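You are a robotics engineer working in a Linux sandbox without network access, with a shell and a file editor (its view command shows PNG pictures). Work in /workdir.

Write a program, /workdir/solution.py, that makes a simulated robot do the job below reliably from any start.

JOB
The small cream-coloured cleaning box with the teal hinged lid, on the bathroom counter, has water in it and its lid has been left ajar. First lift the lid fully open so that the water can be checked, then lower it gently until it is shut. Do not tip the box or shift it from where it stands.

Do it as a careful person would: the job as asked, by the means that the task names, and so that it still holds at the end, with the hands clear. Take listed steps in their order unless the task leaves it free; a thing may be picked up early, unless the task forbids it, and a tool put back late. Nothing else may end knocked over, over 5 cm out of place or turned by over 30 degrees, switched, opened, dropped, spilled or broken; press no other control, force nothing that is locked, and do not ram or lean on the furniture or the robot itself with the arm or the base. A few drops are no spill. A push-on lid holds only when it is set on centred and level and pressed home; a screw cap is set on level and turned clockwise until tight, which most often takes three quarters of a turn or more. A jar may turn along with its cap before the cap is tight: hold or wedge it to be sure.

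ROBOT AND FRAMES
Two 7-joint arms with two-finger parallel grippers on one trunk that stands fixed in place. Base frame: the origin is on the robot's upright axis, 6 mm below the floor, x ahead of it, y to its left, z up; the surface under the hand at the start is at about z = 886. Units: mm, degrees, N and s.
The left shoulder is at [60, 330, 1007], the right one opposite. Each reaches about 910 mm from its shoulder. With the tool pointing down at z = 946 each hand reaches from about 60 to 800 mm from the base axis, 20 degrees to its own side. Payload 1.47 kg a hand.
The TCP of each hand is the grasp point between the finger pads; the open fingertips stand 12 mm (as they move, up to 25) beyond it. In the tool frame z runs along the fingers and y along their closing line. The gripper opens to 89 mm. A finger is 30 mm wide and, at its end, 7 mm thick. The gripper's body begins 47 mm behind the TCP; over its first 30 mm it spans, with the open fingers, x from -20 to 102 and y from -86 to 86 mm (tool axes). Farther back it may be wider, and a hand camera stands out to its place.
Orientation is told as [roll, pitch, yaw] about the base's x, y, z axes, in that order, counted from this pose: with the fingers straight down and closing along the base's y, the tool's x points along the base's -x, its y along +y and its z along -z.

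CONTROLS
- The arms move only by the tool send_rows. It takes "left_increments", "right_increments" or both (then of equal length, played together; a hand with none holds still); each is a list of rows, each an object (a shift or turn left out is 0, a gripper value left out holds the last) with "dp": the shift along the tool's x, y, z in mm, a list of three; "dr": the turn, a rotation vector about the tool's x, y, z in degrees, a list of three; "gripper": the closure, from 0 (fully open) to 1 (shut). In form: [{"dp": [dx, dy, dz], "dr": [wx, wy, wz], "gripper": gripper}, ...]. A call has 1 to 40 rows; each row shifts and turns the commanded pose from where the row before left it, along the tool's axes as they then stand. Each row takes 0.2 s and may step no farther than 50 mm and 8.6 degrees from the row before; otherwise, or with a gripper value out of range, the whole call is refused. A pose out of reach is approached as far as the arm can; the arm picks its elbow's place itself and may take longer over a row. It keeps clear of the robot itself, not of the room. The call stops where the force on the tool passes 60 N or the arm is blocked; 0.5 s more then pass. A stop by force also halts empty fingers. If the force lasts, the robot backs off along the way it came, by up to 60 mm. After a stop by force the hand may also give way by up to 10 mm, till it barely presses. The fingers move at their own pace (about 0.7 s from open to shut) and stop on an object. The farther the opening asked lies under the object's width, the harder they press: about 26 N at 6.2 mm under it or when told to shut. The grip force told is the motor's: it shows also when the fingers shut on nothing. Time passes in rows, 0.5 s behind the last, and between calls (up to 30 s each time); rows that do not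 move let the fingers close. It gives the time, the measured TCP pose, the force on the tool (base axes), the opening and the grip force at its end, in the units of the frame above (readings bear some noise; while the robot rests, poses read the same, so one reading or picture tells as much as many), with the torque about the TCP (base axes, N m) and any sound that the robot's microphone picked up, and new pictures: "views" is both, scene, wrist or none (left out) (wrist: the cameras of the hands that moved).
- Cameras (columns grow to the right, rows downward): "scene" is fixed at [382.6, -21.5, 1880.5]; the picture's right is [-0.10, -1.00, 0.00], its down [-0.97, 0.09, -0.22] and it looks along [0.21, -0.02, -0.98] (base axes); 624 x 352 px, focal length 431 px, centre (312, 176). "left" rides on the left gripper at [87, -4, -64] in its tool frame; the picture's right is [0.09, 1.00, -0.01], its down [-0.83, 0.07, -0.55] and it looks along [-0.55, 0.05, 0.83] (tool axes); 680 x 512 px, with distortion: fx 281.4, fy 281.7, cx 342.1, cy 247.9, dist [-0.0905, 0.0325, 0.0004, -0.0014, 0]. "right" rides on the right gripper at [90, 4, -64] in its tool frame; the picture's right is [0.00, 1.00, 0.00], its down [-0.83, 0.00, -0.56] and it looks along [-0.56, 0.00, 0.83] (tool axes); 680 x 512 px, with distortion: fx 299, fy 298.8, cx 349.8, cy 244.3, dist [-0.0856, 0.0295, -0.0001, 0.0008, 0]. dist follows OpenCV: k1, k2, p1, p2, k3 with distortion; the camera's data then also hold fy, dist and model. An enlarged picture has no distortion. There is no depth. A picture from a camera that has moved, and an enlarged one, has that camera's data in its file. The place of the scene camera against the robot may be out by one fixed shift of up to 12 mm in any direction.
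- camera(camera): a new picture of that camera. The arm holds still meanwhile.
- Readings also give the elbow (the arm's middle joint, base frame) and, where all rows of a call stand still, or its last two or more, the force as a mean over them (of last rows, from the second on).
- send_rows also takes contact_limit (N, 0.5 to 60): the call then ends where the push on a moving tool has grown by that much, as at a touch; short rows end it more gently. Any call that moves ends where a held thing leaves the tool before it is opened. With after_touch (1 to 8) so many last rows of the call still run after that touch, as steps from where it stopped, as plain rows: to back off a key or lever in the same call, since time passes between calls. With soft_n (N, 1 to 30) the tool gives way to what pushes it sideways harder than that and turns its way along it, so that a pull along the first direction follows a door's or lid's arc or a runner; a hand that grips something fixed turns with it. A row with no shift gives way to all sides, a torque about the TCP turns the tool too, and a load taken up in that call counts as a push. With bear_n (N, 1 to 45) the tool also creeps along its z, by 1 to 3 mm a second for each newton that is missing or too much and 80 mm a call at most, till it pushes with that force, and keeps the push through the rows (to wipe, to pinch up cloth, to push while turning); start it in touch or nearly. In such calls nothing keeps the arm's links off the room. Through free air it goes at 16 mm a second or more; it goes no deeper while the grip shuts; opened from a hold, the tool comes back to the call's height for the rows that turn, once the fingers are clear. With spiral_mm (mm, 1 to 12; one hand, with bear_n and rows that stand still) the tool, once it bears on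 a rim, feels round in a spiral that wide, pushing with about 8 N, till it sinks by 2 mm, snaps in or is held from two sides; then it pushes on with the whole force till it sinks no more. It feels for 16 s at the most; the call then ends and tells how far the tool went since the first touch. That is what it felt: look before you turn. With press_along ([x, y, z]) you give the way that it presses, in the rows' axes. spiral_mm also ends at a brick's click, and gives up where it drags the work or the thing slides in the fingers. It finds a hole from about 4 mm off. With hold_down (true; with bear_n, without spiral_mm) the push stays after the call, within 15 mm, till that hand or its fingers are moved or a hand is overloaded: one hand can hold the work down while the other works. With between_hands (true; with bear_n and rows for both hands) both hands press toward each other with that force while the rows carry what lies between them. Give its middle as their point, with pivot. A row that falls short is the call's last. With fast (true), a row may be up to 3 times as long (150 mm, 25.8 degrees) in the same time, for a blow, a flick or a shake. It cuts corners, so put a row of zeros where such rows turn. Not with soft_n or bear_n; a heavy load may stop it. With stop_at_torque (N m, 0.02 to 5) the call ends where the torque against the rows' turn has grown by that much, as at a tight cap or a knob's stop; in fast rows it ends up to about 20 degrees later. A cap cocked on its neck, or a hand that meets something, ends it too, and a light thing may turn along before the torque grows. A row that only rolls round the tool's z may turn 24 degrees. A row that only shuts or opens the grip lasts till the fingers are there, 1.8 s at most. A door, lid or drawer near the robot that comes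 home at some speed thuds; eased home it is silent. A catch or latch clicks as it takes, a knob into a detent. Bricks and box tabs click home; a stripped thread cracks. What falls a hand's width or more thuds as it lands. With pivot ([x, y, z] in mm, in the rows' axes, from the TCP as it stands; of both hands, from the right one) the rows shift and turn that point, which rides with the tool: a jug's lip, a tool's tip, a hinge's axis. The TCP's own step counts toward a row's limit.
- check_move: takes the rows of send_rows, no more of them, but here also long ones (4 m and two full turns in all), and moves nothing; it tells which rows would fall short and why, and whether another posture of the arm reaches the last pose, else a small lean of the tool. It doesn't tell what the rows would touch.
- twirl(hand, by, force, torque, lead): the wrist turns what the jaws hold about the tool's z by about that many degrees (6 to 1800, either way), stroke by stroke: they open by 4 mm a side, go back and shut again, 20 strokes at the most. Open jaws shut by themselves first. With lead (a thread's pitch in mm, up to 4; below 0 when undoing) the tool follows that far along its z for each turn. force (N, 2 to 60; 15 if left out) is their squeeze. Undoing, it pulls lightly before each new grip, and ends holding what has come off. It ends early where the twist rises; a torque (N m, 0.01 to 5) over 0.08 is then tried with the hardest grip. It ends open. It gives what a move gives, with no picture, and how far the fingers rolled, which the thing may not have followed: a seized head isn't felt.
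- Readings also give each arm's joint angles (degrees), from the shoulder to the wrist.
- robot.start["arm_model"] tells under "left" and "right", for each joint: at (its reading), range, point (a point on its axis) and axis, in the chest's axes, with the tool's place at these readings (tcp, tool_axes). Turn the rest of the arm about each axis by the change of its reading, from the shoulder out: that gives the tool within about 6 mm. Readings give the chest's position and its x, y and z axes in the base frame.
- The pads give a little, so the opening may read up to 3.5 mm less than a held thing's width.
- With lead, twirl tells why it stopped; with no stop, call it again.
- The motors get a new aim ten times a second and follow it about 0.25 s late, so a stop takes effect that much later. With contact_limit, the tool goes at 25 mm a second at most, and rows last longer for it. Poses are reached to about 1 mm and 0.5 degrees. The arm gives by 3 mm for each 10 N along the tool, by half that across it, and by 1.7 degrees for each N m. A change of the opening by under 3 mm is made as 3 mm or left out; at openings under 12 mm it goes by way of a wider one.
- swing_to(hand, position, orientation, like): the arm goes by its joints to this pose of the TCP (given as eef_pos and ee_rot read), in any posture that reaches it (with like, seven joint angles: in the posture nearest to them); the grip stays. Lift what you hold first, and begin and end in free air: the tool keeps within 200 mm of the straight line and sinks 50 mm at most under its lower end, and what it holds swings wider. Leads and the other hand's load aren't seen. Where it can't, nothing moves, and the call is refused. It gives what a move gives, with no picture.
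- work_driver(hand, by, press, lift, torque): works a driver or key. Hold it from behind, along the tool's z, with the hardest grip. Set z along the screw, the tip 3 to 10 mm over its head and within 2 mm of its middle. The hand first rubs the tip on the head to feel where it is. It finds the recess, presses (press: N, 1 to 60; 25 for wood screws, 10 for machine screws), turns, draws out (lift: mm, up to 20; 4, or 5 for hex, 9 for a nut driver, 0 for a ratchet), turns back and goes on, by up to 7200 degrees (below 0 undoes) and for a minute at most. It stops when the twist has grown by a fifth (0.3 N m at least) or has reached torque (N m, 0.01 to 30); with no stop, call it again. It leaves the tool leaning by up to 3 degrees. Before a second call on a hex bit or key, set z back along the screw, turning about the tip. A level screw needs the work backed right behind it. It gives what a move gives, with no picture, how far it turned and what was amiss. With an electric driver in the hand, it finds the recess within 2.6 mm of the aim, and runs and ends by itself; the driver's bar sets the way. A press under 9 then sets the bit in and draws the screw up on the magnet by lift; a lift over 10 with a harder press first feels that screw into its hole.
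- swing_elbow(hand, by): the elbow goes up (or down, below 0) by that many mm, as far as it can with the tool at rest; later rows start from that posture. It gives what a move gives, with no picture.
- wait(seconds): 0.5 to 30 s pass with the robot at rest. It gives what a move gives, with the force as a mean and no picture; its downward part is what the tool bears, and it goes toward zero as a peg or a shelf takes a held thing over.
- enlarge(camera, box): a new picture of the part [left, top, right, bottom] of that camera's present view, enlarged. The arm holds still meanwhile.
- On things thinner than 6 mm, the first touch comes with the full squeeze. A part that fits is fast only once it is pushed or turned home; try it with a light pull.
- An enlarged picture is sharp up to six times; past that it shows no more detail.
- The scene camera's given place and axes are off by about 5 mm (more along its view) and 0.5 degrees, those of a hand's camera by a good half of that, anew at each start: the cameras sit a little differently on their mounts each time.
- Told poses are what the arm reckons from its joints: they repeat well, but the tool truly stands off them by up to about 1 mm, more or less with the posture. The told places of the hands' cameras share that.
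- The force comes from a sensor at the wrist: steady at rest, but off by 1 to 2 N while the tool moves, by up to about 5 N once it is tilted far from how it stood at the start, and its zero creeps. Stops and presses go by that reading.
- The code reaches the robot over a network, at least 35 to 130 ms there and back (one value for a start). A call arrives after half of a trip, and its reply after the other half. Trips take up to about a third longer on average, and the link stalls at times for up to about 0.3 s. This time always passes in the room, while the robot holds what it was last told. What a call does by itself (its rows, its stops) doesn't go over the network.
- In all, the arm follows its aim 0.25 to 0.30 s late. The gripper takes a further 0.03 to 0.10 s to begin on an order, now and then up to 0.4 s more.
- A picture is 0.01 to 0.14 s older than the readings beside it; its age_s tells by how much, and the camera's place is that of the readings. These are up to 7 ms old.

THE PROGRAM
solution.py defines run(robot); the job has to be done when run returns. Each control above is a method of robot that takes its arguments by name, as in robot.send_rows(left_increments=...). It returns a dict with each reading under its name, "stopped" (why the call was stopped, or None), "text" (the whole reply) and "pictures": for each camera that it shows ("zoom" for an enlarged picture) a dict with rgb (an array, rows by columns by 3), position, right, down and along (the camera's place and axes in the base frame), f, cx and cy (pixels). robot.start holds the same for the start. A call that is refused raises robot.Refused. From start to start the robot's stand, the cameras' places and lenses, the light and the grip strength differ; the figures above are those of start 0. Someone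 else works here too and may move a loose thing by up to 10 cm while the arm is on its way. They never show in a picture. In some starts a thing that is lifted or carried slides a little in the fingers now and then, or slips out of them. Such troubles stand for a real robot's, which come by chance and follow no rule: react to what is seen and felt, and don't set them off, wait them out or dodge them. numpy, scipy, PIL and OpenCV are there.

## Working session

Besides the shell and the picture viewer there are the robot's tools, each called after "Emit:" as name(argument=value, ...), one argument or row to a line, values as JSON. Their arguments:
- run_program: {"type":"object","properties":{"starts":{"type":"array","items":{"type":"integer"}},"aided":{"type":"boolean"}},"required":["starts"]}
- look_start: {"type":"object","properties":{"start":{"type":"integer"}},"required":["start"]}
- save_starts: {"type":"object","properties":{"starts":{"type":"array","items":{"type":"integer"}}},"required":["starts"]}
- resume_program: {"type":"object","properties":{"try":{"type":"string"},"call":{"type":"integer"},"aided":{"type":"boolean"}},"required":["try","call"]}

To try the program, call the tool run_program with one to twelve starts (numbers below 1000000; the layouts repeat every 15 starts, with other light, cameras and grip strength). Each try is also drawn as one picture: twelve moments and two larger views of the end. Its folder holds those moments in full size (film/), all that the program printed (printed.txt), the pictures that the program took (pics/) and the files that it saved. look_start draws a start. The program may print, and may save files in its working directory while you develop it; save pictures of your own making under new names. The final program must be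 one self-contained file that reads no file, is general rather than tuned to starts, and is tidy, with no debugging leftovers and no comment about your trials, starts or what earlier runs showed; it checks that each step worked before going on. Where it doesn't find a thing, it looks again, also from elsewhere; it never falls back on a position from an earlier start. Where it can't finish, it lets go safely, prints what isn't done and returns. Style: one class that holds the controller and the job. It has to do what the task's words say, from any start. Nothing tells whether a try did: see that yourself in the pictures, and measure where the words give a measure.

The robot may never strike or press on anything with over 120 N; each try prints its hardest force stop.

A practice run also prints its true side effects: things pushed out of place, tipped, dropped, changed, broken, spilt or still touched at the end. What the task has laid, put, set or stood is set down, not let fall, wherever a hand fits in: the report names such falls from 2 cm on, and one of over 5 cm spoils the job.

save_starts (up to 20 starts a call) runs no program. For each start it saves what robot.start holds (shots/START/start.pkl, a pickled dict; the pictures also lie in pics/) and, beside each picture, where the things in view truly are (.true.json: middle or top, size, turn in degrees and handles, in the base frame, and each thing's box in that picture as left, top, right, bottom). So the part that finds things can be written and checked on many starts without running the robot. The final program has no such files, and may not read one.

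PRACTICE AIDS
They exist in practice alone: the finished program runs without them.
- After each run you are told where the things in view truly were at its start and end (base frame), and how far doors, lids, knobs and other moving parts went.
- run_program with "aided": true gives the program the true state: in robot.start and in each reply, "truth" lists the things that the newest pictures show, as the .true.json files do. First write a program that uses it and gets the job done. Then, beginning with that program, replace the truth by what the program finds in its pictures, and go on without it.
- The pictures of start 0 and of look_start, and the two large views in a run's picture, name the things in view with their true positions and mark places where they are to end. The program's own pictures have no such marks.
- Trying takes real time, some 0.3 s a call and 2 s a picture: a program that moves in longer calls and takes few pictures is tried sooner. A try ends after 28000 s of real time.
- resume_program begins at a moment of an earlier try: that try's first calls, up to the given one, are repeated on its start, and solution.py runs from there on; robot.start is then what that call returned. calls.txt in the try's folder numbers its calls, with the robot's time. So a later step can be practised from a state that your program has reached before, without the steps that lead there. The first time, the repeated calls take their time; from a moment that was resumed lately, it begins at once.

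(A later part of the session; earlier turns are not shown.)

Emit:
run_program(
  starts=[1,3,5,6,7,9,11,14,15,19],
  aided=true,
)

```text
start 1: the program ran to its end; ended at 35 s after 24 calls; force stops 0; side effects: none; picture: runs/009_start1/film.png
truly, at the start (base frame, mm): ultrasonic cleaner lid middle [659.0, 5.0, 1010.0], turned to 25.0 degrees (shut 0.0, open 98.0); dental retainer middle [474.0, 136.0, 879.0], turned -43.0 degrees; spectacles middle [487.0, -8.0, 895.0], turned -81.0 degrees; ultraviolet steriliser start button middle [593.0, 223.0, 906.0], slid to -0.0 (shut 0.0, open 3.0); toothbrush middle [475.0, 327.0, 882.0], turned -62.0 degrees; ultrasonic cleaner start button middle [565.0, -46.0, 921.0], slid to -0.0 (shut 0.0, open 3.0); toothbrush middle [548.0, 319.0, 882.0], turned -90.0 degrees; ultrasonic cleaner middle [629.0, 6.0, 926.0], turned -92.0 degrees
truly, at the end (base frame, mm): ultrasonic cleaner lid middle [721.0, 2.0, 1047.0], turned to 96.4 degrees (shut 0.0, open 98.0); spectacles middle [487.0, -8.0, 895.0], turned -81.0 degrees; ultrasonic cleaner start button middle [566.0, -46.0, 921.0], slid to -0.0 (shut 0.0, open 3.0); dental retainer middle [474.0, 136.0, 879.0], turned -43.0 degrees; ultrasonic cleaner middle [629.0, 6.0, 926.0], turned -92.0 degrees; face wash bottle flip lid middle [818.0, 46.0, 1240.0], turned to -0.0 degrees (shut 0.0, open 150.0); silver bangle middle [465.0, -165.0, 878.0], turned -40.0 degrees; rinsing cup middle [509.0, -394.0, 914.0], turned -3.0 degrees; face wash bottle middle [818.0, 46.0, 1167.0], turned -92.0 degrees; tablet middle [486.0, -297.0, 880.0], turned -67.0 degrees; tablet middle [480.0, -270.0, 880.0], turned 41.0 degrees; pill dish middle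 [489.0, -280.0, 880.0], turned 41.0 degrees; ultrasonic cleaner plug middle [759.0, -139.0, 1029.0], turned -92.0 degrees; tablet middle [504.0, -278.0, 880.0], turned 149.0 degrees; ultraviolet steriliser start button middle [593.0, 223.0, 906.0], slid to -0.0 (shut 0.0, open 3.0); facial steamer switch middle [575.0, -266.0, 918.0], slid to 0.0 (shut 0.0, open 12.0)
truly, parts that move: ultrasonic cleaner lid turns from 0 (shut) to 98 (open) degrees: 25 at the start, 25 to 96.4 on the way, 96.4 at the end; ultraviolet steriliser start button slides from 0 (shut) to 3 (open) mm: -0 at the start, -0 to -0 on the way, -0 at the end; ultrasonic cleaner start button slides from 0 (shut) to 3 (open) mm: -0 at the start, -0 to -0 on the way, -0 at the end; facial steamer switch slides from 0 (shut) to 12 (open) mm: 0 at the start, 0 to 0 on the way, 0 at the end; face wash bottle flip lid turns from 0 (shut) to 150 (open) degrees: -0 at the start, -0 to -0 on the way, -0 at the end; heat guard spray pump slides from 0 (shut) to 6 (open) mm: -0 at the start, -0 to -0 on the way, -0 at the end

start 3: the program ran to its end; ended at 36 s after 24 calls; force stops 0; side effects: none; picture: runs/009_start3/film.png
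truly, at the start (base frame, mm): ultrasonic cleaner lid middle [707.0, -11.0, 1024.0], turned to 25.0 degrees (shut 0.0, open 98.0); spectacles middle [518.0, -30.0, 909.0], turned -54.0 degrees; hand cream tube middle [533.0, 161.0, 971.0], turned 179.0 degrees; ultrasonic cleaner start button middle [617.0, -67.0, 935.0], slid to -0.0 (shut 0.0, open 3.0); silver bangle middle [577.0, -168.0, 892.0], turned 1.0 degrees; tablet middle [548.0, -288.0, 894.0], turned -139.0 degrees; tablet middle [570.0, -275.0, 894.0], turned -31.0 degrees; pill dish middle [564.0, -286.0, 894.0], turned -31.0 degrees; tablet middle [570.0, -299.0, 894.0], turned 77.0 degrees; facial steamer switch middle [639.0, -286.0, 933.0], slid to 0.0 (shut 0.0, open 12.0)
truly, at the end (base frame, mm): ultrasonic cleaner lid middle [768.0, -10.0, 1062.0], turned to 95.1 degrees (shut 0.0, open 98.0); spectacles middle [518.0, -30.0, 909.0], turned -54.0 degrees; hand cream tube middle [533.0, 161.0, 971.0], turned 179.0 degrees; ultrasonic cleaner start button middle [617.0, -67.0, 935.0], slid to -0.0 (shut 0.0, open 3.0); dental retainer middle [536.0, 79.0, 893.0], turned -34.0 degrees; ultrasonic cleaner middle [677.0, -11.0, 941.0], turned -89.0 degrees; silver bangle middle [577.0, -168.0, 892.0], turned 1.0 degrees; toothbrush middle [523.0, 311.0, 896.0], turned -105.0 degrees; ultrasonic cleaner plug middle [815.0, -149.0, 1043.0], turned -89.0 degrees; ultraviolet steriliser start button middle [629.0, 203.0, 920.0], slid to -0.0 (shut 0.0, open 3.0); face wash bottle flip lid middle [888.0, 46.0, 1250.0], turned to -0.0 degrees (shut 0.0, open 150.0); face wash bottle middle [888.0, 46.0, 1180.0], turned -95.0 degrees; ultraviolet steriliser plug middle [809.0, 161.0, 1043.0],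 turned -89.0 degrees; styling gel tube middle [867.0, -168.0, 1183.0], turned -125.0 degrees; tooth mug middle [565.0, 487.0, 938.0], turned 1.0 degrees; toothbrush middle [578.0, 297.0, 896.0], turned -87.0 degrees
truly, parts that move: ultrasonic cleaner lid turns from 0 (shut) to 98 (open) degrees: 25 at the start, 25 to 95.1 on the way, 95.1 at the end; ultrasonic cleaner start button slides from 0 (shut) to 3 (open) mm: -0 at the start, -0 to -0 on the way, -0 at the end; facial steamer switch slides from 0 (shut) to 12 (open) mm: 0 at the start, 0 to 0 on the way, 0 at the end; face wash bottle flip lid turns from 0 (shut) to 150 (open) degrees: -0 at the start, -0 to -0 on the way, -0 at the end; ultraviolet steriliser start button slides from 0 (shut) to 3 (open) mm: -0 at the start, -0 to -0 on the way, -0 at the end; heat guard spray pump slides from 0 (shut) to 6 (open) mm: -0 at the start, -0 to -0 on the way, -0 at the end

start 5: the program ran to its end; ended at 40 s after 24 calls; force stops 0; side effects: none; picture: runs/009_start5/film.png
truly, at the start (base frame, mm): ultrasonic cleaner lid middle [646.0, -60.0, 1022.0], turned to 25.0 degrees (shut 0.0, open 98.0); ultrasonic cleaner start button middle [550.0, -108.0, 933.0], slid to -0.0 (shut 0.0, open 3.0); silver bangle middle [489.0, -198.0, 890.0], turned 0.0 degrees; spectacles middle [483.0, -58.0, 907.0], turned -84.0 degrees; tablet middle [460.0, -329.0, 893.0], turned -23.0 degrees; tablet middle [439.0, -346.0, 893.0], turned -131.0 degrees; pill dish middle [455.0, -341.0, 892.0], turned -23.0 degrees; facial steamer switch middle [551.0, -328.0, 931.0], slid to 0.0 (shut 0.0, open 12.0); tablet middle [463.0, -354.0, 893.0], turned 85.0 degrees; dental retainer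 middle [463.0, 66.0, 891.0], turned -13.0 degrees; facial steamer middle [606.0, -318.0, 972.0], turned -94.0 degrees; ultrasonic cleaner plug middle [740.0, -208.0, 1041.0], turned -94.0 degrees; ultrasonic cleaner middle [616.0, -58.0, 939.0], turned -94.0 degrees
truly, at the end (base frame, mm): ultrasonic cleaner lid middle [707.0, -65.0, 1060.0], turned to 95.4 degrees (shut 0.0, open 98.0); spectacles middle [483.0, -58.0, 907.0], turned -84.0 degrees; ultrasonic cleaner start button middle [550.0, -108.0, 933.0], slid to -0.0 (shut 0.0, open 3.0); dental retainer middle [463.0, 66.0, 891.0], turned -13.0 degrees; ultrasonic cleaner middle [616.0, -58.0, 939.0], turned -94.0 degrees; silver bangle middle [489.0, -198.0, 890.0], turned 0.0 degrees; tooth mug middle [552.0, 449.0, 937.0], turned -4.0 degrees; toothbrush middle [498.0, 232.0, 894.0], turned -98.0 degrees; ultrasonic cleaner plug middle [740.0, -208.0, 1041.0], turned -94.0 degrees; toothbrush head middle [695.0, 447.0, 1094.0], turned -94.0 degrees; ultraviolet steriliser start button middle [589.0, 160.0, 918.0], slid to -0.0 (shut 0.0, open 3.0); ultraviolet steriliser plug middle [764.0, 101.0, 1041.0], turned -94.0 degrees; toothbrush middle [547.0, 258.0, 894.0], turned -92.0 degrees
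truly, parts that move: ultrasonic cleaner lid turns from 0 (shut) to 98 (open) degrees: 25 at the start, 25 to 95.4 on the way, 95.4 at the end; ultrasonic cleaner start button slides from 0 (shut) to 3 (open) mm: -0 at the start, -0 to -0 on the way, -0 at the end; facial steamer switch slides from 0 (shut) to 12 (open) mm: 0 at the start, 0 to 0 on the way, 0 at the end; ultraviolet steriliser start button slides from 0 (shut) to 3 (open) mm: -0 at the start, -0 to -0 on the way, -0 at the end; face wash bottle flip lid turns from 0 (shut) to 150 (open) degrees: -0 at the start, -0 to -0 on the way, -0 at the end; heat guard spray pump slides from 0 (shut) to 6 (open) mm: -0 at the start, -0 to -0 on the way, -0 at the end

start 6: the program ran to its end; ended at 38 s after 24 calls; force stops 0; side effects: none; picture: runs/009_start6/film.png
truly, at the start (base frame, mm): ultrasonic cleaner lid middle [703.0, 89.0, 1021.0], turned to 25.0 degrees (shut 0.0, open 98.0); dental retainer middle [499.0, 174.0, 890.0], turned 29.0 degrees; spectacles middle [506.0, 35.0, 906.0], turned -65.0 degrees; toothbrush middle [473.0, 381.0, 894.0], turned -67.0 degrees
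truly, at the end (base frame, mm): ultrasonic cleaner lid middle [764.0, 94.0, 1059.0], turned to 96.0 degrees (shut 0.0, open 98.0); spectacles middle [506.0, 35.0, 906.0], turned -65.0 degrees; ultrasonic cleaner start button middle [617.0, 26.0, 933.0], slid to -0.0 (shut 0.0, open 3.0); dental retainer middle [499.0, 174.0, 890.0], turned 29.0 degrees; ultrasonic cleaner middle [673.0, 86.0, 938.0], turned -85.0 degrees; rinsing cup middle [532.0, -305.0, 926.0], turned 21.0 degrees; silver bangle middle [568.0, -92.0, 890.0], turned 2.0 degrees; ultrasonic cleaner plug middle [820.0, -41.0, 1041.0], turned -85.0 degrees; ultraviolet steriliser start button middle [609.0, 296.0, 918.0], slid to -0.0 (shut 0.0, open 3.0); ultraviolet steriliser plug middle [792.0, 267.0, 1041.0], turned -85.0 degrees; tablet middle [565.0, -173.0, 891.0], turned 25.0 degrees; pill dish middle [570.0, -183.0, 891.0], turned 25.0 degrees
truly, parts that move: ultrasonic cleaner lid turns from 0 (shut) to 98 (open) degrees: 25 at the start, 25 to 96 on the way, 96 at the end; ultrasonic cleaner start button slides from 0 (shut) to 3 (open) mm: -0 at the start, -0 to -0 on the way, -0 at the end; ultraviolet steriliser start button slides from 0 (shut) to 3 (open) mm: -0 at the start, -0 to -0 on the way, -0 at the end; facial steamer switch slides from 0 (shut) to 12 (open) mm: 0 at the start, 0 to 0 on the way, 0 at the end; face wash bottle flip lid turns from 0 (shut) to 150 (open) degrees: -0 at the start, -0 to -0 on the way, -0 at the end; heat guard spray pump slides from 0 (shut) to 6 (open) mm: -0 at the start, -0 to -0 on the way, -0 at the end

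start 7: the program ran to its end; ended at 39 s after 24 calls; force stops 0; side effects: none; picture: runs/009_start7/film.png
truly, at the start (base frame, mm): ultrasonic cleaner lid middle [698.0, 135.0, 1008.0], turned to 25.0 degrees (shut 0.0, open 98.0); face mist spray pump middle [499.0, 330.0, 1048.0], slid to -0.0 (shut 0.0, open 6.0); face mist spray middle [499.0, 330.0, 948.0], turned 47.0 degrees; tablet middle [549.0, -159.0, 879.0], turned -123.0 degrees; spectacles middle [485.0, 104.0, 894.0], turned -114.0 degrees; tablet middle [568.0, -139.0, 879.0], turned -15.0 degrees; pill dish middle [564.0, -153.0, 879.0], turned -15.0 degrees; tablet middle [574.0, -164.0, 879.0], turned 93.0 degrees; silver bangle middle [581.0, -34.0, 877.0], turned 6.0 degrees; ultrasonic cleaner start button middle [613.0, 70.0, 920.0], slid to -0.0 (shut 0.0, open 3.0); dental retainer middle [494.0, 228.0, 877.0], turned 6.0 degrees; facial steamer switch middle [653.0, -146.0, 917.0], slid to 0.0 (shut 0.0, open 12.0); rinsing cup middle [578.0, -274.0, 911.0], turned 18.0 degrees; toothbrush middle [449.0, 389.0, 880.0], turned -94.0 degrees
truly, at the end (base frame, mm): ultrasonic cleaner lid middle [760.0, 141.0, 1046.0], turned to 96.1 degrees (shut 0.0, open 98.0); face mist spray pump middle [499.0, 330.0, 1048.0], slid to -0.0 (shut 0.0, open 6.0); spectacles middle [485.0, 104.0, 894.0], turned -114.0 degrees; ultrasonic cleaner start button middle [613.0, 70.0, 920.0], slid to -0.0 (shut 0.0, open 3.0); face mist spray middle [499.0, 330.0, 948.0], turned 47.0 degrees; dental retainer middle [494.0, 228.0, 877.0], turned 6.0 degrees; ultrasonic cleaner middle [668.0, 131.0, 925.0], turned -84.0 degrees; silver bangle middle [581.0, -34.0, 877.0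], turned 6.0 degrees; ultrasonic cleaner plug middle [817.0, 6.0, 1028.0], turned -84.0 degrees; ultraviolet steriliser start button middle [601.0, 341.0, 905.0], slid to -0.0 (shut 0.0, open 3.0); ultraviolet steriliser plug middle [785.0, 315.0, 1028.0], turned -84.0 degrees; rinsing cup middle [578.0, -274.0, 911.0], turned 18.0 degrees; tablet middle [568.0, -139.0, 879.0], turned -15.0 degrees
truly, parts that move: ultrasonic cleaner lid turns from 0 (shut) to 98 (open) degrees: 25 at the start, 25 to 96.1 on the way, 96.1 at the end; face mist spray pump slides from 0 (shut) to 6 (open) mm: -0 at the start, -0 to -0 on the way, -0 at the end; ultrasonic cleaner start button slides from 0 (shut) to 3 (open) mm: -0 at the start, -0 to -0 on the way, -0 at the end; facial steamer switch slides from 0 (shut) to 12 (open) mm: 0 at the start, 0 to 0 on the way, 0 at the end; ultraviolet steriliser start button slides from 0 (shut) to 3 (open) mm: -0 at the start, -0 to -0 on the way, -0 at the end; face wash bottle flip lid turns from 0 (shut) to 150 (open) degrees: -0 at the start, -0 to -0 on the way, -0 at the end; heat guard spray pump slides from 0 (shut) to 6 (open) mm: -0 at the start, -0 to -0 on the way, -0 at the end

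start 9: the program ran to its end; ended at 36 s after 24 calls; force stops 0; side effects: none; picture: runs/009_start9/film.png
truly, at the start (base frame, mm): ultrasonic cleaner lid middle [632.0, 44.0, 1013.0], turned to 25.0 degrees (shut 0.0, open 98.0); silver bangle middle [466.0, -120.0, 881.0], turned -43.0 degrees; ultrasonic cleaner start button middle [541.0, -12.0, 924.0], slid to -0.0 (shut 0.0, open 3.0); spectacles middle [464.0, 18.0, 898.0], turned -74.0 degrees; facial steamer switch middle [563.0, -231.0, 922.0], slid to 0.0 (shut 0.0, open 12.0); tablet middle [507.0, -263.0, 883.0], turned 17.0 degrees; pill dish middle [511.0, -276.0, 883.0], turned 17.0 degrees; tablet middle [502.0, -289.0, 883.0], turned -91.0 degrees; tablet middle [525.0, -280.0, 883.0], turned 125.0 degrees; ultrasonic cleaner plug middle [739.0, -94.0, 1032.0], turned -89.0 degrees; facial steamer middle [616.0, -216.0, 963.0], turned -89.0 degrees; rinsing cup middle [503.0, -378.0, 915.0], turned -6.0 degrees; dental retainer middle [472.0, 181.0, 882.0], turned -8.0 degrees; ultrasonic cleaner middle [602.0, 44.0, 930.0], turned -89.0 degrees; styling gel tube middle [810.0, -142.0, 1175.0], turned -127.0 degrees; toothbrush middle [426.0, 300.0, 886.0], turned -120.0 degrees
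truly, at the end (base frame, mm): ultrasonic cleaner lid middle [694.0, 45.0, 1051.0], turned to 96.3 degrees (shut 0.0, open 98.0); spectacles middle [464.0, 18.0, 898.0], turned -74.0 degrees; ultrasonic cleaner start button middle [541.0, -12.0, 924.0], slid to -0.0 (shut 0.0, open 3.0); dental retainer middle [472.0, 181.0, 882.0], turned -8.0 degrees; ultrasonic cleaner middle [602.0, 44.0, 930.0], turned -89.0 degrees; silver bangle middle [466.0, -120.0, 881.0], turned -43.0 degrees; rinsing cup middle [503.0, -378.0, 915.0], turned -6.0 degrees; face wash bottle flip lid middle [789.0, 46.0, 1257.0], turned to -0.0 degrees (shut 0.0, open 150.0); face wash bottle middle [789.0, 46.0, 1178.0], turned -119.0 degrees; tablet middle [502.0, -289.0, 883.0], turned -91.0 degrees; ultrasonic cleaner plug middle [739.0, -94.0, 1032.0], turned -89.0 degrees; tablet middle [507.0, -263.0, 883.0], turned 17.0 degrees; pill dish middle [511.0, -276.0, 883.0], turned 17.0 degrees; ultraviolet steriliser start button middle [554.0, 258.0, 909.0], slid to -0.0 (shut 0.0, open 3.0); facial steamer switch middle [563.0, -231.0, 922.0], slid to 0.0 (shut 0.0, open 12.0); tablet middle [525.0, -280.0, 883.0], turned 125.0 degrees
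truly, parts that move: ultrasonic cleaner lid turns from 0 (shut) to 98 (open) degrees: 25 at the start, 25 to 96.3 on the way, 96.3 at the end; ultrasonic cleaner start button slides from 0 (shut) to 3 (open) mm: -0 at the start, -0 to -0 on the way, -0 at the end; facial steamer switch slides from 0 (shut) to 12 (open) mm: 0 at the start, 0 to 0 on the way, 0 at the end; face wash bottle flip lid turns from 0 (shut) to 150 (open) degrees: -0 at the start, -0 to -0 on the way, -0 at the end; ultraviolet steriliser start button slides from 0 (shut) to 3 (open) mm: -0 at the start, -0 to -0 on the way, -0 at the end; steriliser lid turns from 0 (shut) to 100 (open) degrees: -0 at the start, -0 to -0 on the way, -0 at the end; heat guard spray pump slides from 0 (shut) to 6 (open) mm: -0 at the start, -0 to -0 on the way, -0 at the end

start 11: the program ran to its end; ended at 36 s after 24 calls; force stops 0; side effects: none; picture: runs/009_start11/film.png
truly, at the start (base frame, mm): ultrasonic cleaner lid middle [642.0, 129.0, 1015.0], turned to 25.0 degrees (shut 0.0, open 98.0); spectacles middle [455.0, 92.0, 900.0], turned -51.0 degrees; silver bangle middle [506.0, -59.0, 883.0], turned 2.0 degrees; tablet middle [502.0, -167.0, 885.0], turned -136.0 degrees; tablet middle [522.0, -153.0, 885.0], turned -28.0 degrees; dental retainer middle [463.0, 249.0, 884.0], turned -51.0 degrees; pill dish middle [516.0, -164.0, 885.0], turned -28.0 degrees; tablet middle [522.0, -176.0, 885.0], turned 80.0 degrees; ultrasonic cleaner start button middle [558.0, 63.0, 926.0], slid to -0.0 (shut 0.0, open 3.0); facial steamer switch middle [602.0, -152.0, 924.0], slid to 0.0 (shut 0.0, open 12.0)
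truly, at the end (base frame, mm): ultrasonic cleaner lid middle [704.0, 136.0, 1053.0], turned to 95.7 degrees (shut 0.0, open 98.0); spectacles middle [455.0, 92.0, 900.0], turned -51.0 degrees; ultrasonic cleaner start button middle [558.0, 63.0, 927.0], slid to -0.0 (shut 0.0, open 3.0); dental retainer middle [463.0, 249.0, 884.0], turned -51.0 degrees; ultrasonic cleaner middle [613.0, 125.0, 932.0], turned -83.0 degrees; silver bangle middle [506.0, -59.0, 883.0], turned 2.0 degrees; heat guard spray pump middle [810.0, 62.0, 1264.0], slid to -0.0 (shut 0.0, open 6.0); heat guard spray middle [810.0, 62.0, 1173.0], turned -50.0 degrees; rinsing cup middle [546.0, -278.0, 919.0], turned -38.0 degrees; ultrasonic cleaner plug middle [764.0, 2.0, 1034.0], turned -83.0 degrees; ultraviolet steriliser start button middle [543.0, 333.0, 911.0], slid to -0.0 (shut 0.0, open 3.0); ultraviolet steriliser plug middle [726.0, 310.0, 1034.0], turned -83.0 degrees; tablet middle [502.0, -167.0, 885.0], turned -136.0 degrees
truly, parts that move: ultrasonic cleaner lid turns from 0 (shut) to 98 (open) degrees: 25 at the start, 25 to 95.7 on the way, 95.7 at the end; ultrasonic cleaner start button slides from 0 (shut) to 3 (open) mm: -0 at the start, -0 to -0 on the way, -0 at the end; facial steamer switch slides from 0 (shut) to 12 (open) mm: 0 at the start, 0 to 0 on the way, 0 at the end; heat guard spray pump slides from 0 (shut) to 6 (open) mm: -0 at the start, -0 to -0 on the way, -0 at the end; ultraviolet steriliser start button slides from 0 (shut) to 3 (open) mm: -0 at the start, -0 to -0 on the way, -0 at the end; face wash bottle flip lid turns from 0 (shut) to 150 (open) degrees: -0 at the start, -0 to -0 on the way, -0 at the end

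start 14: the program ran to its end; ended at 36 s after 24 calls; force stops 0; side effects: none; picture: runs/009_start14/film.png
truly, at the start (base frame, mm): ultrasonic cleaner lid middle [649.0, 126.0, 1007.0], turned to 25.0 degrees (shut 0.0, open 98.0); spectacles middle [482.0, 81.0, 892.0], turned -86.0 degrees; dental retainer middle [484.0, 225.0, 876.0], turned 64.0 degrees; toothbrush middle [429.0, 357.0, 880.0], turned -40.0 degrees; ultrasonic cleaner start button middle [565.0, 61.0, 918.0], slid to -0.0 (shut 0.0, open 3.0); ultraviolet steriliser start button middle [550.0, 331.0, 903.0], slid to -0.0 (shut 0.0, open 3.0); silver bangle middle [535.0, -43.0, 875.0], turned 7.0 degrees; ultrasonic cleaner middle [620.0, 123.0, 924.0], turned -83.0 degrees
truly, at the end (base frame, mm): ultrasonic cleaner lid middle [711.0, 133.0, 1045.0], turned to 95.9 degrees (shut 0.0, open 98.0); spectacles middle [482.0, 81.0, 892.0], turned -86.0 degrees; ultrasonic cleaner start button middle [565.0, 61.0, 918.0], slid to -0.0 (shut 0.0, open 3.0); dental retainer middle [484.0, 225.0, 876.0], turned 64.0 degrees; ultrasonic cleaner middle [620.0, 123.0, 924.0], turned -83.0 degrees; silver bangle middle [535.0, -43.0, 875.0], turned 7.0 degrees; heat guard spray pump middle [817.0, 91.0, 1278.0], slid to -0.0 (shut 0.0, open 6.0); heat guard spray middle [817.0, 91.0, 1174.0], turned -63.0 degrees; ultrasonic cleaner plug middle [770.0, -1.0, 1026.0], turned -83.0 degrees; ultraviolet steriliser start button middle [550.0, 331.0, 903.0], slid to -0.0 (shut 0.0, open 3.0); ultraviolet steriliser plug middle [734.0, 307.0, 1026.0], turned -83.0 degrees; toothbrush middle [429.0, 357.0, 880.0], turned -40.0 degrees; face wash bottle flip lid middle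 [844.0, 192.0, 1239.0], turned to -0.0 degrees (shut 0.0, open 150.0)
truly, parts that move: ultrasonic cleaner lid turns from 0 (shut) to 98 (open) degrees: 25 at the start, 25 to 95.9 on the way, 95.9 at the end; ultrasonic cleaner start button slides from 0 (shut) to 3 (open) mm: -0 at the start, -0 to -0 on the way, -0 at the end; ultraviolet steriliser start button slides from 0 (shut) to 3 (open) mm: -0 at the start, -0 to -0 on the way, -0 at the end; facial steamer switch slides from 0 (shut) to 12 (open) mm: 0 at the start, 0 to 0 on the way, 0 at the end; face wash bottle flip lid turns from 0 (shut) to 150 (open) degrees: -0 at the start, -0 to -0 on the way, -0 at the end; heat guard spray pump slides from 0 (shut) to 6 (open) mm: -0 at the start, -0 to -0 on the way, -0 at the end

start 15: the program ran to its end; ended at 37 s after 24 calls; force stops 0; side effects: none; picture: runs/009_start15/film.png
truly, at the start (base frame, mm): ultrasonic cleaner lid middle [632.0, -42.0, 1021.0], turned to 25.0 degrees (shut 0.0, open 98.0); dental retainer middle [472.0, 100.0, 890.0], turned -13.0 degrees; toothbrush middle [487.0, 233.0, 894.0], turned -95.0 degrees; ultraviolet steriliser start button middle [567.0, 176.0, 918.0], slid to -0.0 (shut 0.0, open 3.0); spectacles middle [452.0, -42.0, 906.0], turned -79.0 degrees; toothbrush middle [522.0, 273.0, 894.0], turned -90.0 degrees; steriliser lid middle [636.0, 258.0, 935.0], turned to -0.0 degrees (shut 0.0, open 100.0); ultraviolet steriliser plug middle [745.0, 123.0, 1041.0], turned -92.0 degrees; ultraviolet steriliser middle [617.0, 259.0, 908.0], turned -92.0 degrees; ultrasonic cleaner start button middle [539.0, -93.0, 933.0], slid to -0.0 (shut 0.0, open 3.0); ultrasonic cleaner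 middle [602.0, -41.0, 938.0], turned -92.0 degrees
truly, at the end (base frame, mm): ultrasonic cleaner lid middle [694.0, -45.0, 1059.0], turned to 95.5 degrees (shut 0.0, open 98.0); spectacles middle [452.0, -42.0, 906.0], turned -79.0 degrees; ultrasonic cleaner start button middle [539.0, -93.0, 933.0], slid to -0.0 (shut 0.0, open 3.0); dental retainer middle [472.0, 100.0, 890.0], turned -13.0 degrees; ultrasonic cleaner middle [602.0, -41.0, 938.0], turned -92.0 degrees; silver bangle middle [469.0, -202.0, 890.0], turned -6.0 degrees; toothbrush head middle [663.0, 467.0, 1093.0], turned -92.0 degrees; tooth mug middle [520.0, 463.0, 931.0], turned -2.0 degrees; toothbrush middle [487.0, 233.0, 894.0], turned -95.0 degrees; ultrasonic cleaner plug middle [732.0, -186.0, 1041.0], turned -92.0 degrees; toothbrush middle [522.0, 273.0, 894.0], turned -90.0 degrees; ultraviolet steriliser start button middle [567.0, 176.0, 918.0], slid to -0.0 (shut 0.0, open 3.0); electric toothbrush button middle [649.0, 468.0, 1013.0], slid to -0.0 (shut 0.0, open 3.0); ultraviolet steriliser plug middle [745.0, 123.0, 1041.0], turned -92.0 degrees; tablet middle [434.0, -301.0, 892.0], turned -43.0 degrees
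truly, parts that move: ultrasonic cleaner lid turns from 0 (shut) to 98 (open) degrees: 25 at the start, 25 to 95.5 on the way, 95.5 at the end; ultraviolet steriliser start button slides from 0 (shut) to 3 (open) mm: -0 at the start, -0 to -0 on the way, -0 at the end; steriliser lid turns from 0 (shut) to 100 (open) degrees: -0 at the start, -0 to -0 on the way, -0 at the end; ultrasonic cleaner start button slides from 0 (shut) to 3 (open) mm: -0 at the start, -0 to -0 on the way, -0 at the end; electric toothbrush button slides from 0 (shut) to 3 (open) mm: -0 at the start, -0 to -0 on the way, -0 at the end; facial steamer switch slides from 0 (shut) to 12 (open) mm: 0 at the start, 0 to 0 on the way, 0 at the end; face wash bottle flip lid turns from 0 (shut) to 150 (open) degrees: -0 at the start, -0 to -0 on the way, -0 at the end; heat guard spray pump slides from 0 (shut) to 6 (open) mm: -0 at the start, -0 to -0 on the way, -0 at the end

start 19: the program ran to its end; ended at 37 s after 24 calls; force stops 0; side effects: none; picture: runs/009_start19/film.png
truly, at the start (base frame, mm): ultrasonic cleaner lid middle [657.0, 44.0, 1007.0], turned to 25.0 degrees (shut 0.0, open 98.0); tablet middle [460.0, -209.0, 878.0], turned -3.0 degrees; spectacles middle [476.0, 35.0, 892.0], turned -64.0 degrees; ultrasonic cleaner start button middle [564.0, -8.0, 918.0], slid to -0.0 (shut 0.0, open 3.0); tablet middle [446.0, -232.0, 878.0], turned -111.0 degrees; pill dish middle [459.0, -222.0, 877.0], turned -3.0 degrees; silver bangle middle [520.0, -107.0, 875.0], turned -2.0 degrees; dental retainer middle [487.0, 186.0, 876.0], turned -26.0 degrees; tablet middle [471.0, -231.0, 878.0], turned 105.0 degrees; facial steamer switch middle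 [576.0, -228.0, 916.0], slid to 0.0 (shut 0.0, open 12.0); toothbrush middle [473.0, 349.0, 879.0], turned -77.0 degrees; ultraviolet steriliser start button middle [589.0, 261.0, 903.0], slid to -0.0 (shut 0.0, open 3.0); rinsing cup middle [486.0, -359.0, 908.0], turned -47.0 degrees; facial steamer middle [630.0, -215.0, 957.0], turned -92.0 degrees; ultrasonic cleaner plug middle [759.0, -99.0, 1026.0], turned -92.0 degrees; ultrasonic cleaner middle [628.0, 45.0, 924.0], turned -92.0 degrees
truly, at the end (base frame, mm): ultrasonic cleaner lid middle [719.0, 42.0, 1045.0], turned to 95.5 degrees (shut 0.0, open 98.0); spectacles middle [476.0, 35.0, 892.0], turned -64.0 degrees; ultrasonic cleaner start button middle [564.0, -8.0, 919.0], slid to -0.0 (shut 0.0, open 3.0); dental retainer middle [487.0, 186.0, 876.0], turned -26.0 degrees; ultrasonic cleaner middle [628.0, 45.0, 924.0], turned -92.0 degrees; rinsing cup middle [486.0, -359.0, 908.0], turned -47.0 degrees; silver bangle middle [520.0, -107.0, 875.0], turned -2.0 degrees; tablet middle [446.0, -232.0, 878.0], turned -111.0 degrees; face wash bottle flip lid middle [830.0, 25.0, 1242.0], turned to -0.0 degrees (shut 0.0, open 150.0); face wash bottle middle [830.0, 25.0, 1167.0], turned -78.0 degrees; pill dish middle [459.0, -222.0, 877.0], turned -3.0 degrees; tablet middle [471.0, -231.0, 878.0], turned 105.0 degrees; ultrasonic cleaner plug middle [759.0, -99.0, 1026.0], turned -92.0 degrees; tablet middle [460.0, -209.0, 878.0], turned -3.0 degrees; ultraviolet steriliser start button middle [589.0, 261.0, 903.0], slid to -0.0 (shut 0.0, open 3.0); ultraviolet steriliser plug middle [768.0, 211.0, 1026.0], turned -92.0 degrees
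truly, parts that move: ultrasonic cleaner lid turns from 0 (shut) to 98 (open) degrees: 25 at the start, 25 to 95.5 on the way, 95.5 at the end; ultrasonic cleaner start button slides from 0 (shut) to 3 (open) mm: -0 at the start, -0 to -0 on the way, -0 at the end; facial steamer switch slides from 0 (shut) to 12 (open) mm: 0 at the start, 0 to 0 on the way, 0 at the end; ultraviolet steriliser start button slides from 0 (shut) to 3 (open) mm: -0 at the start, -0 to -0 on the way, -0 at the end; face wash bottle flip lid turns from 0 (shut) to 150 (open) degrees: -0 at the start, -0 to -0 on the way, -0 at the end
```

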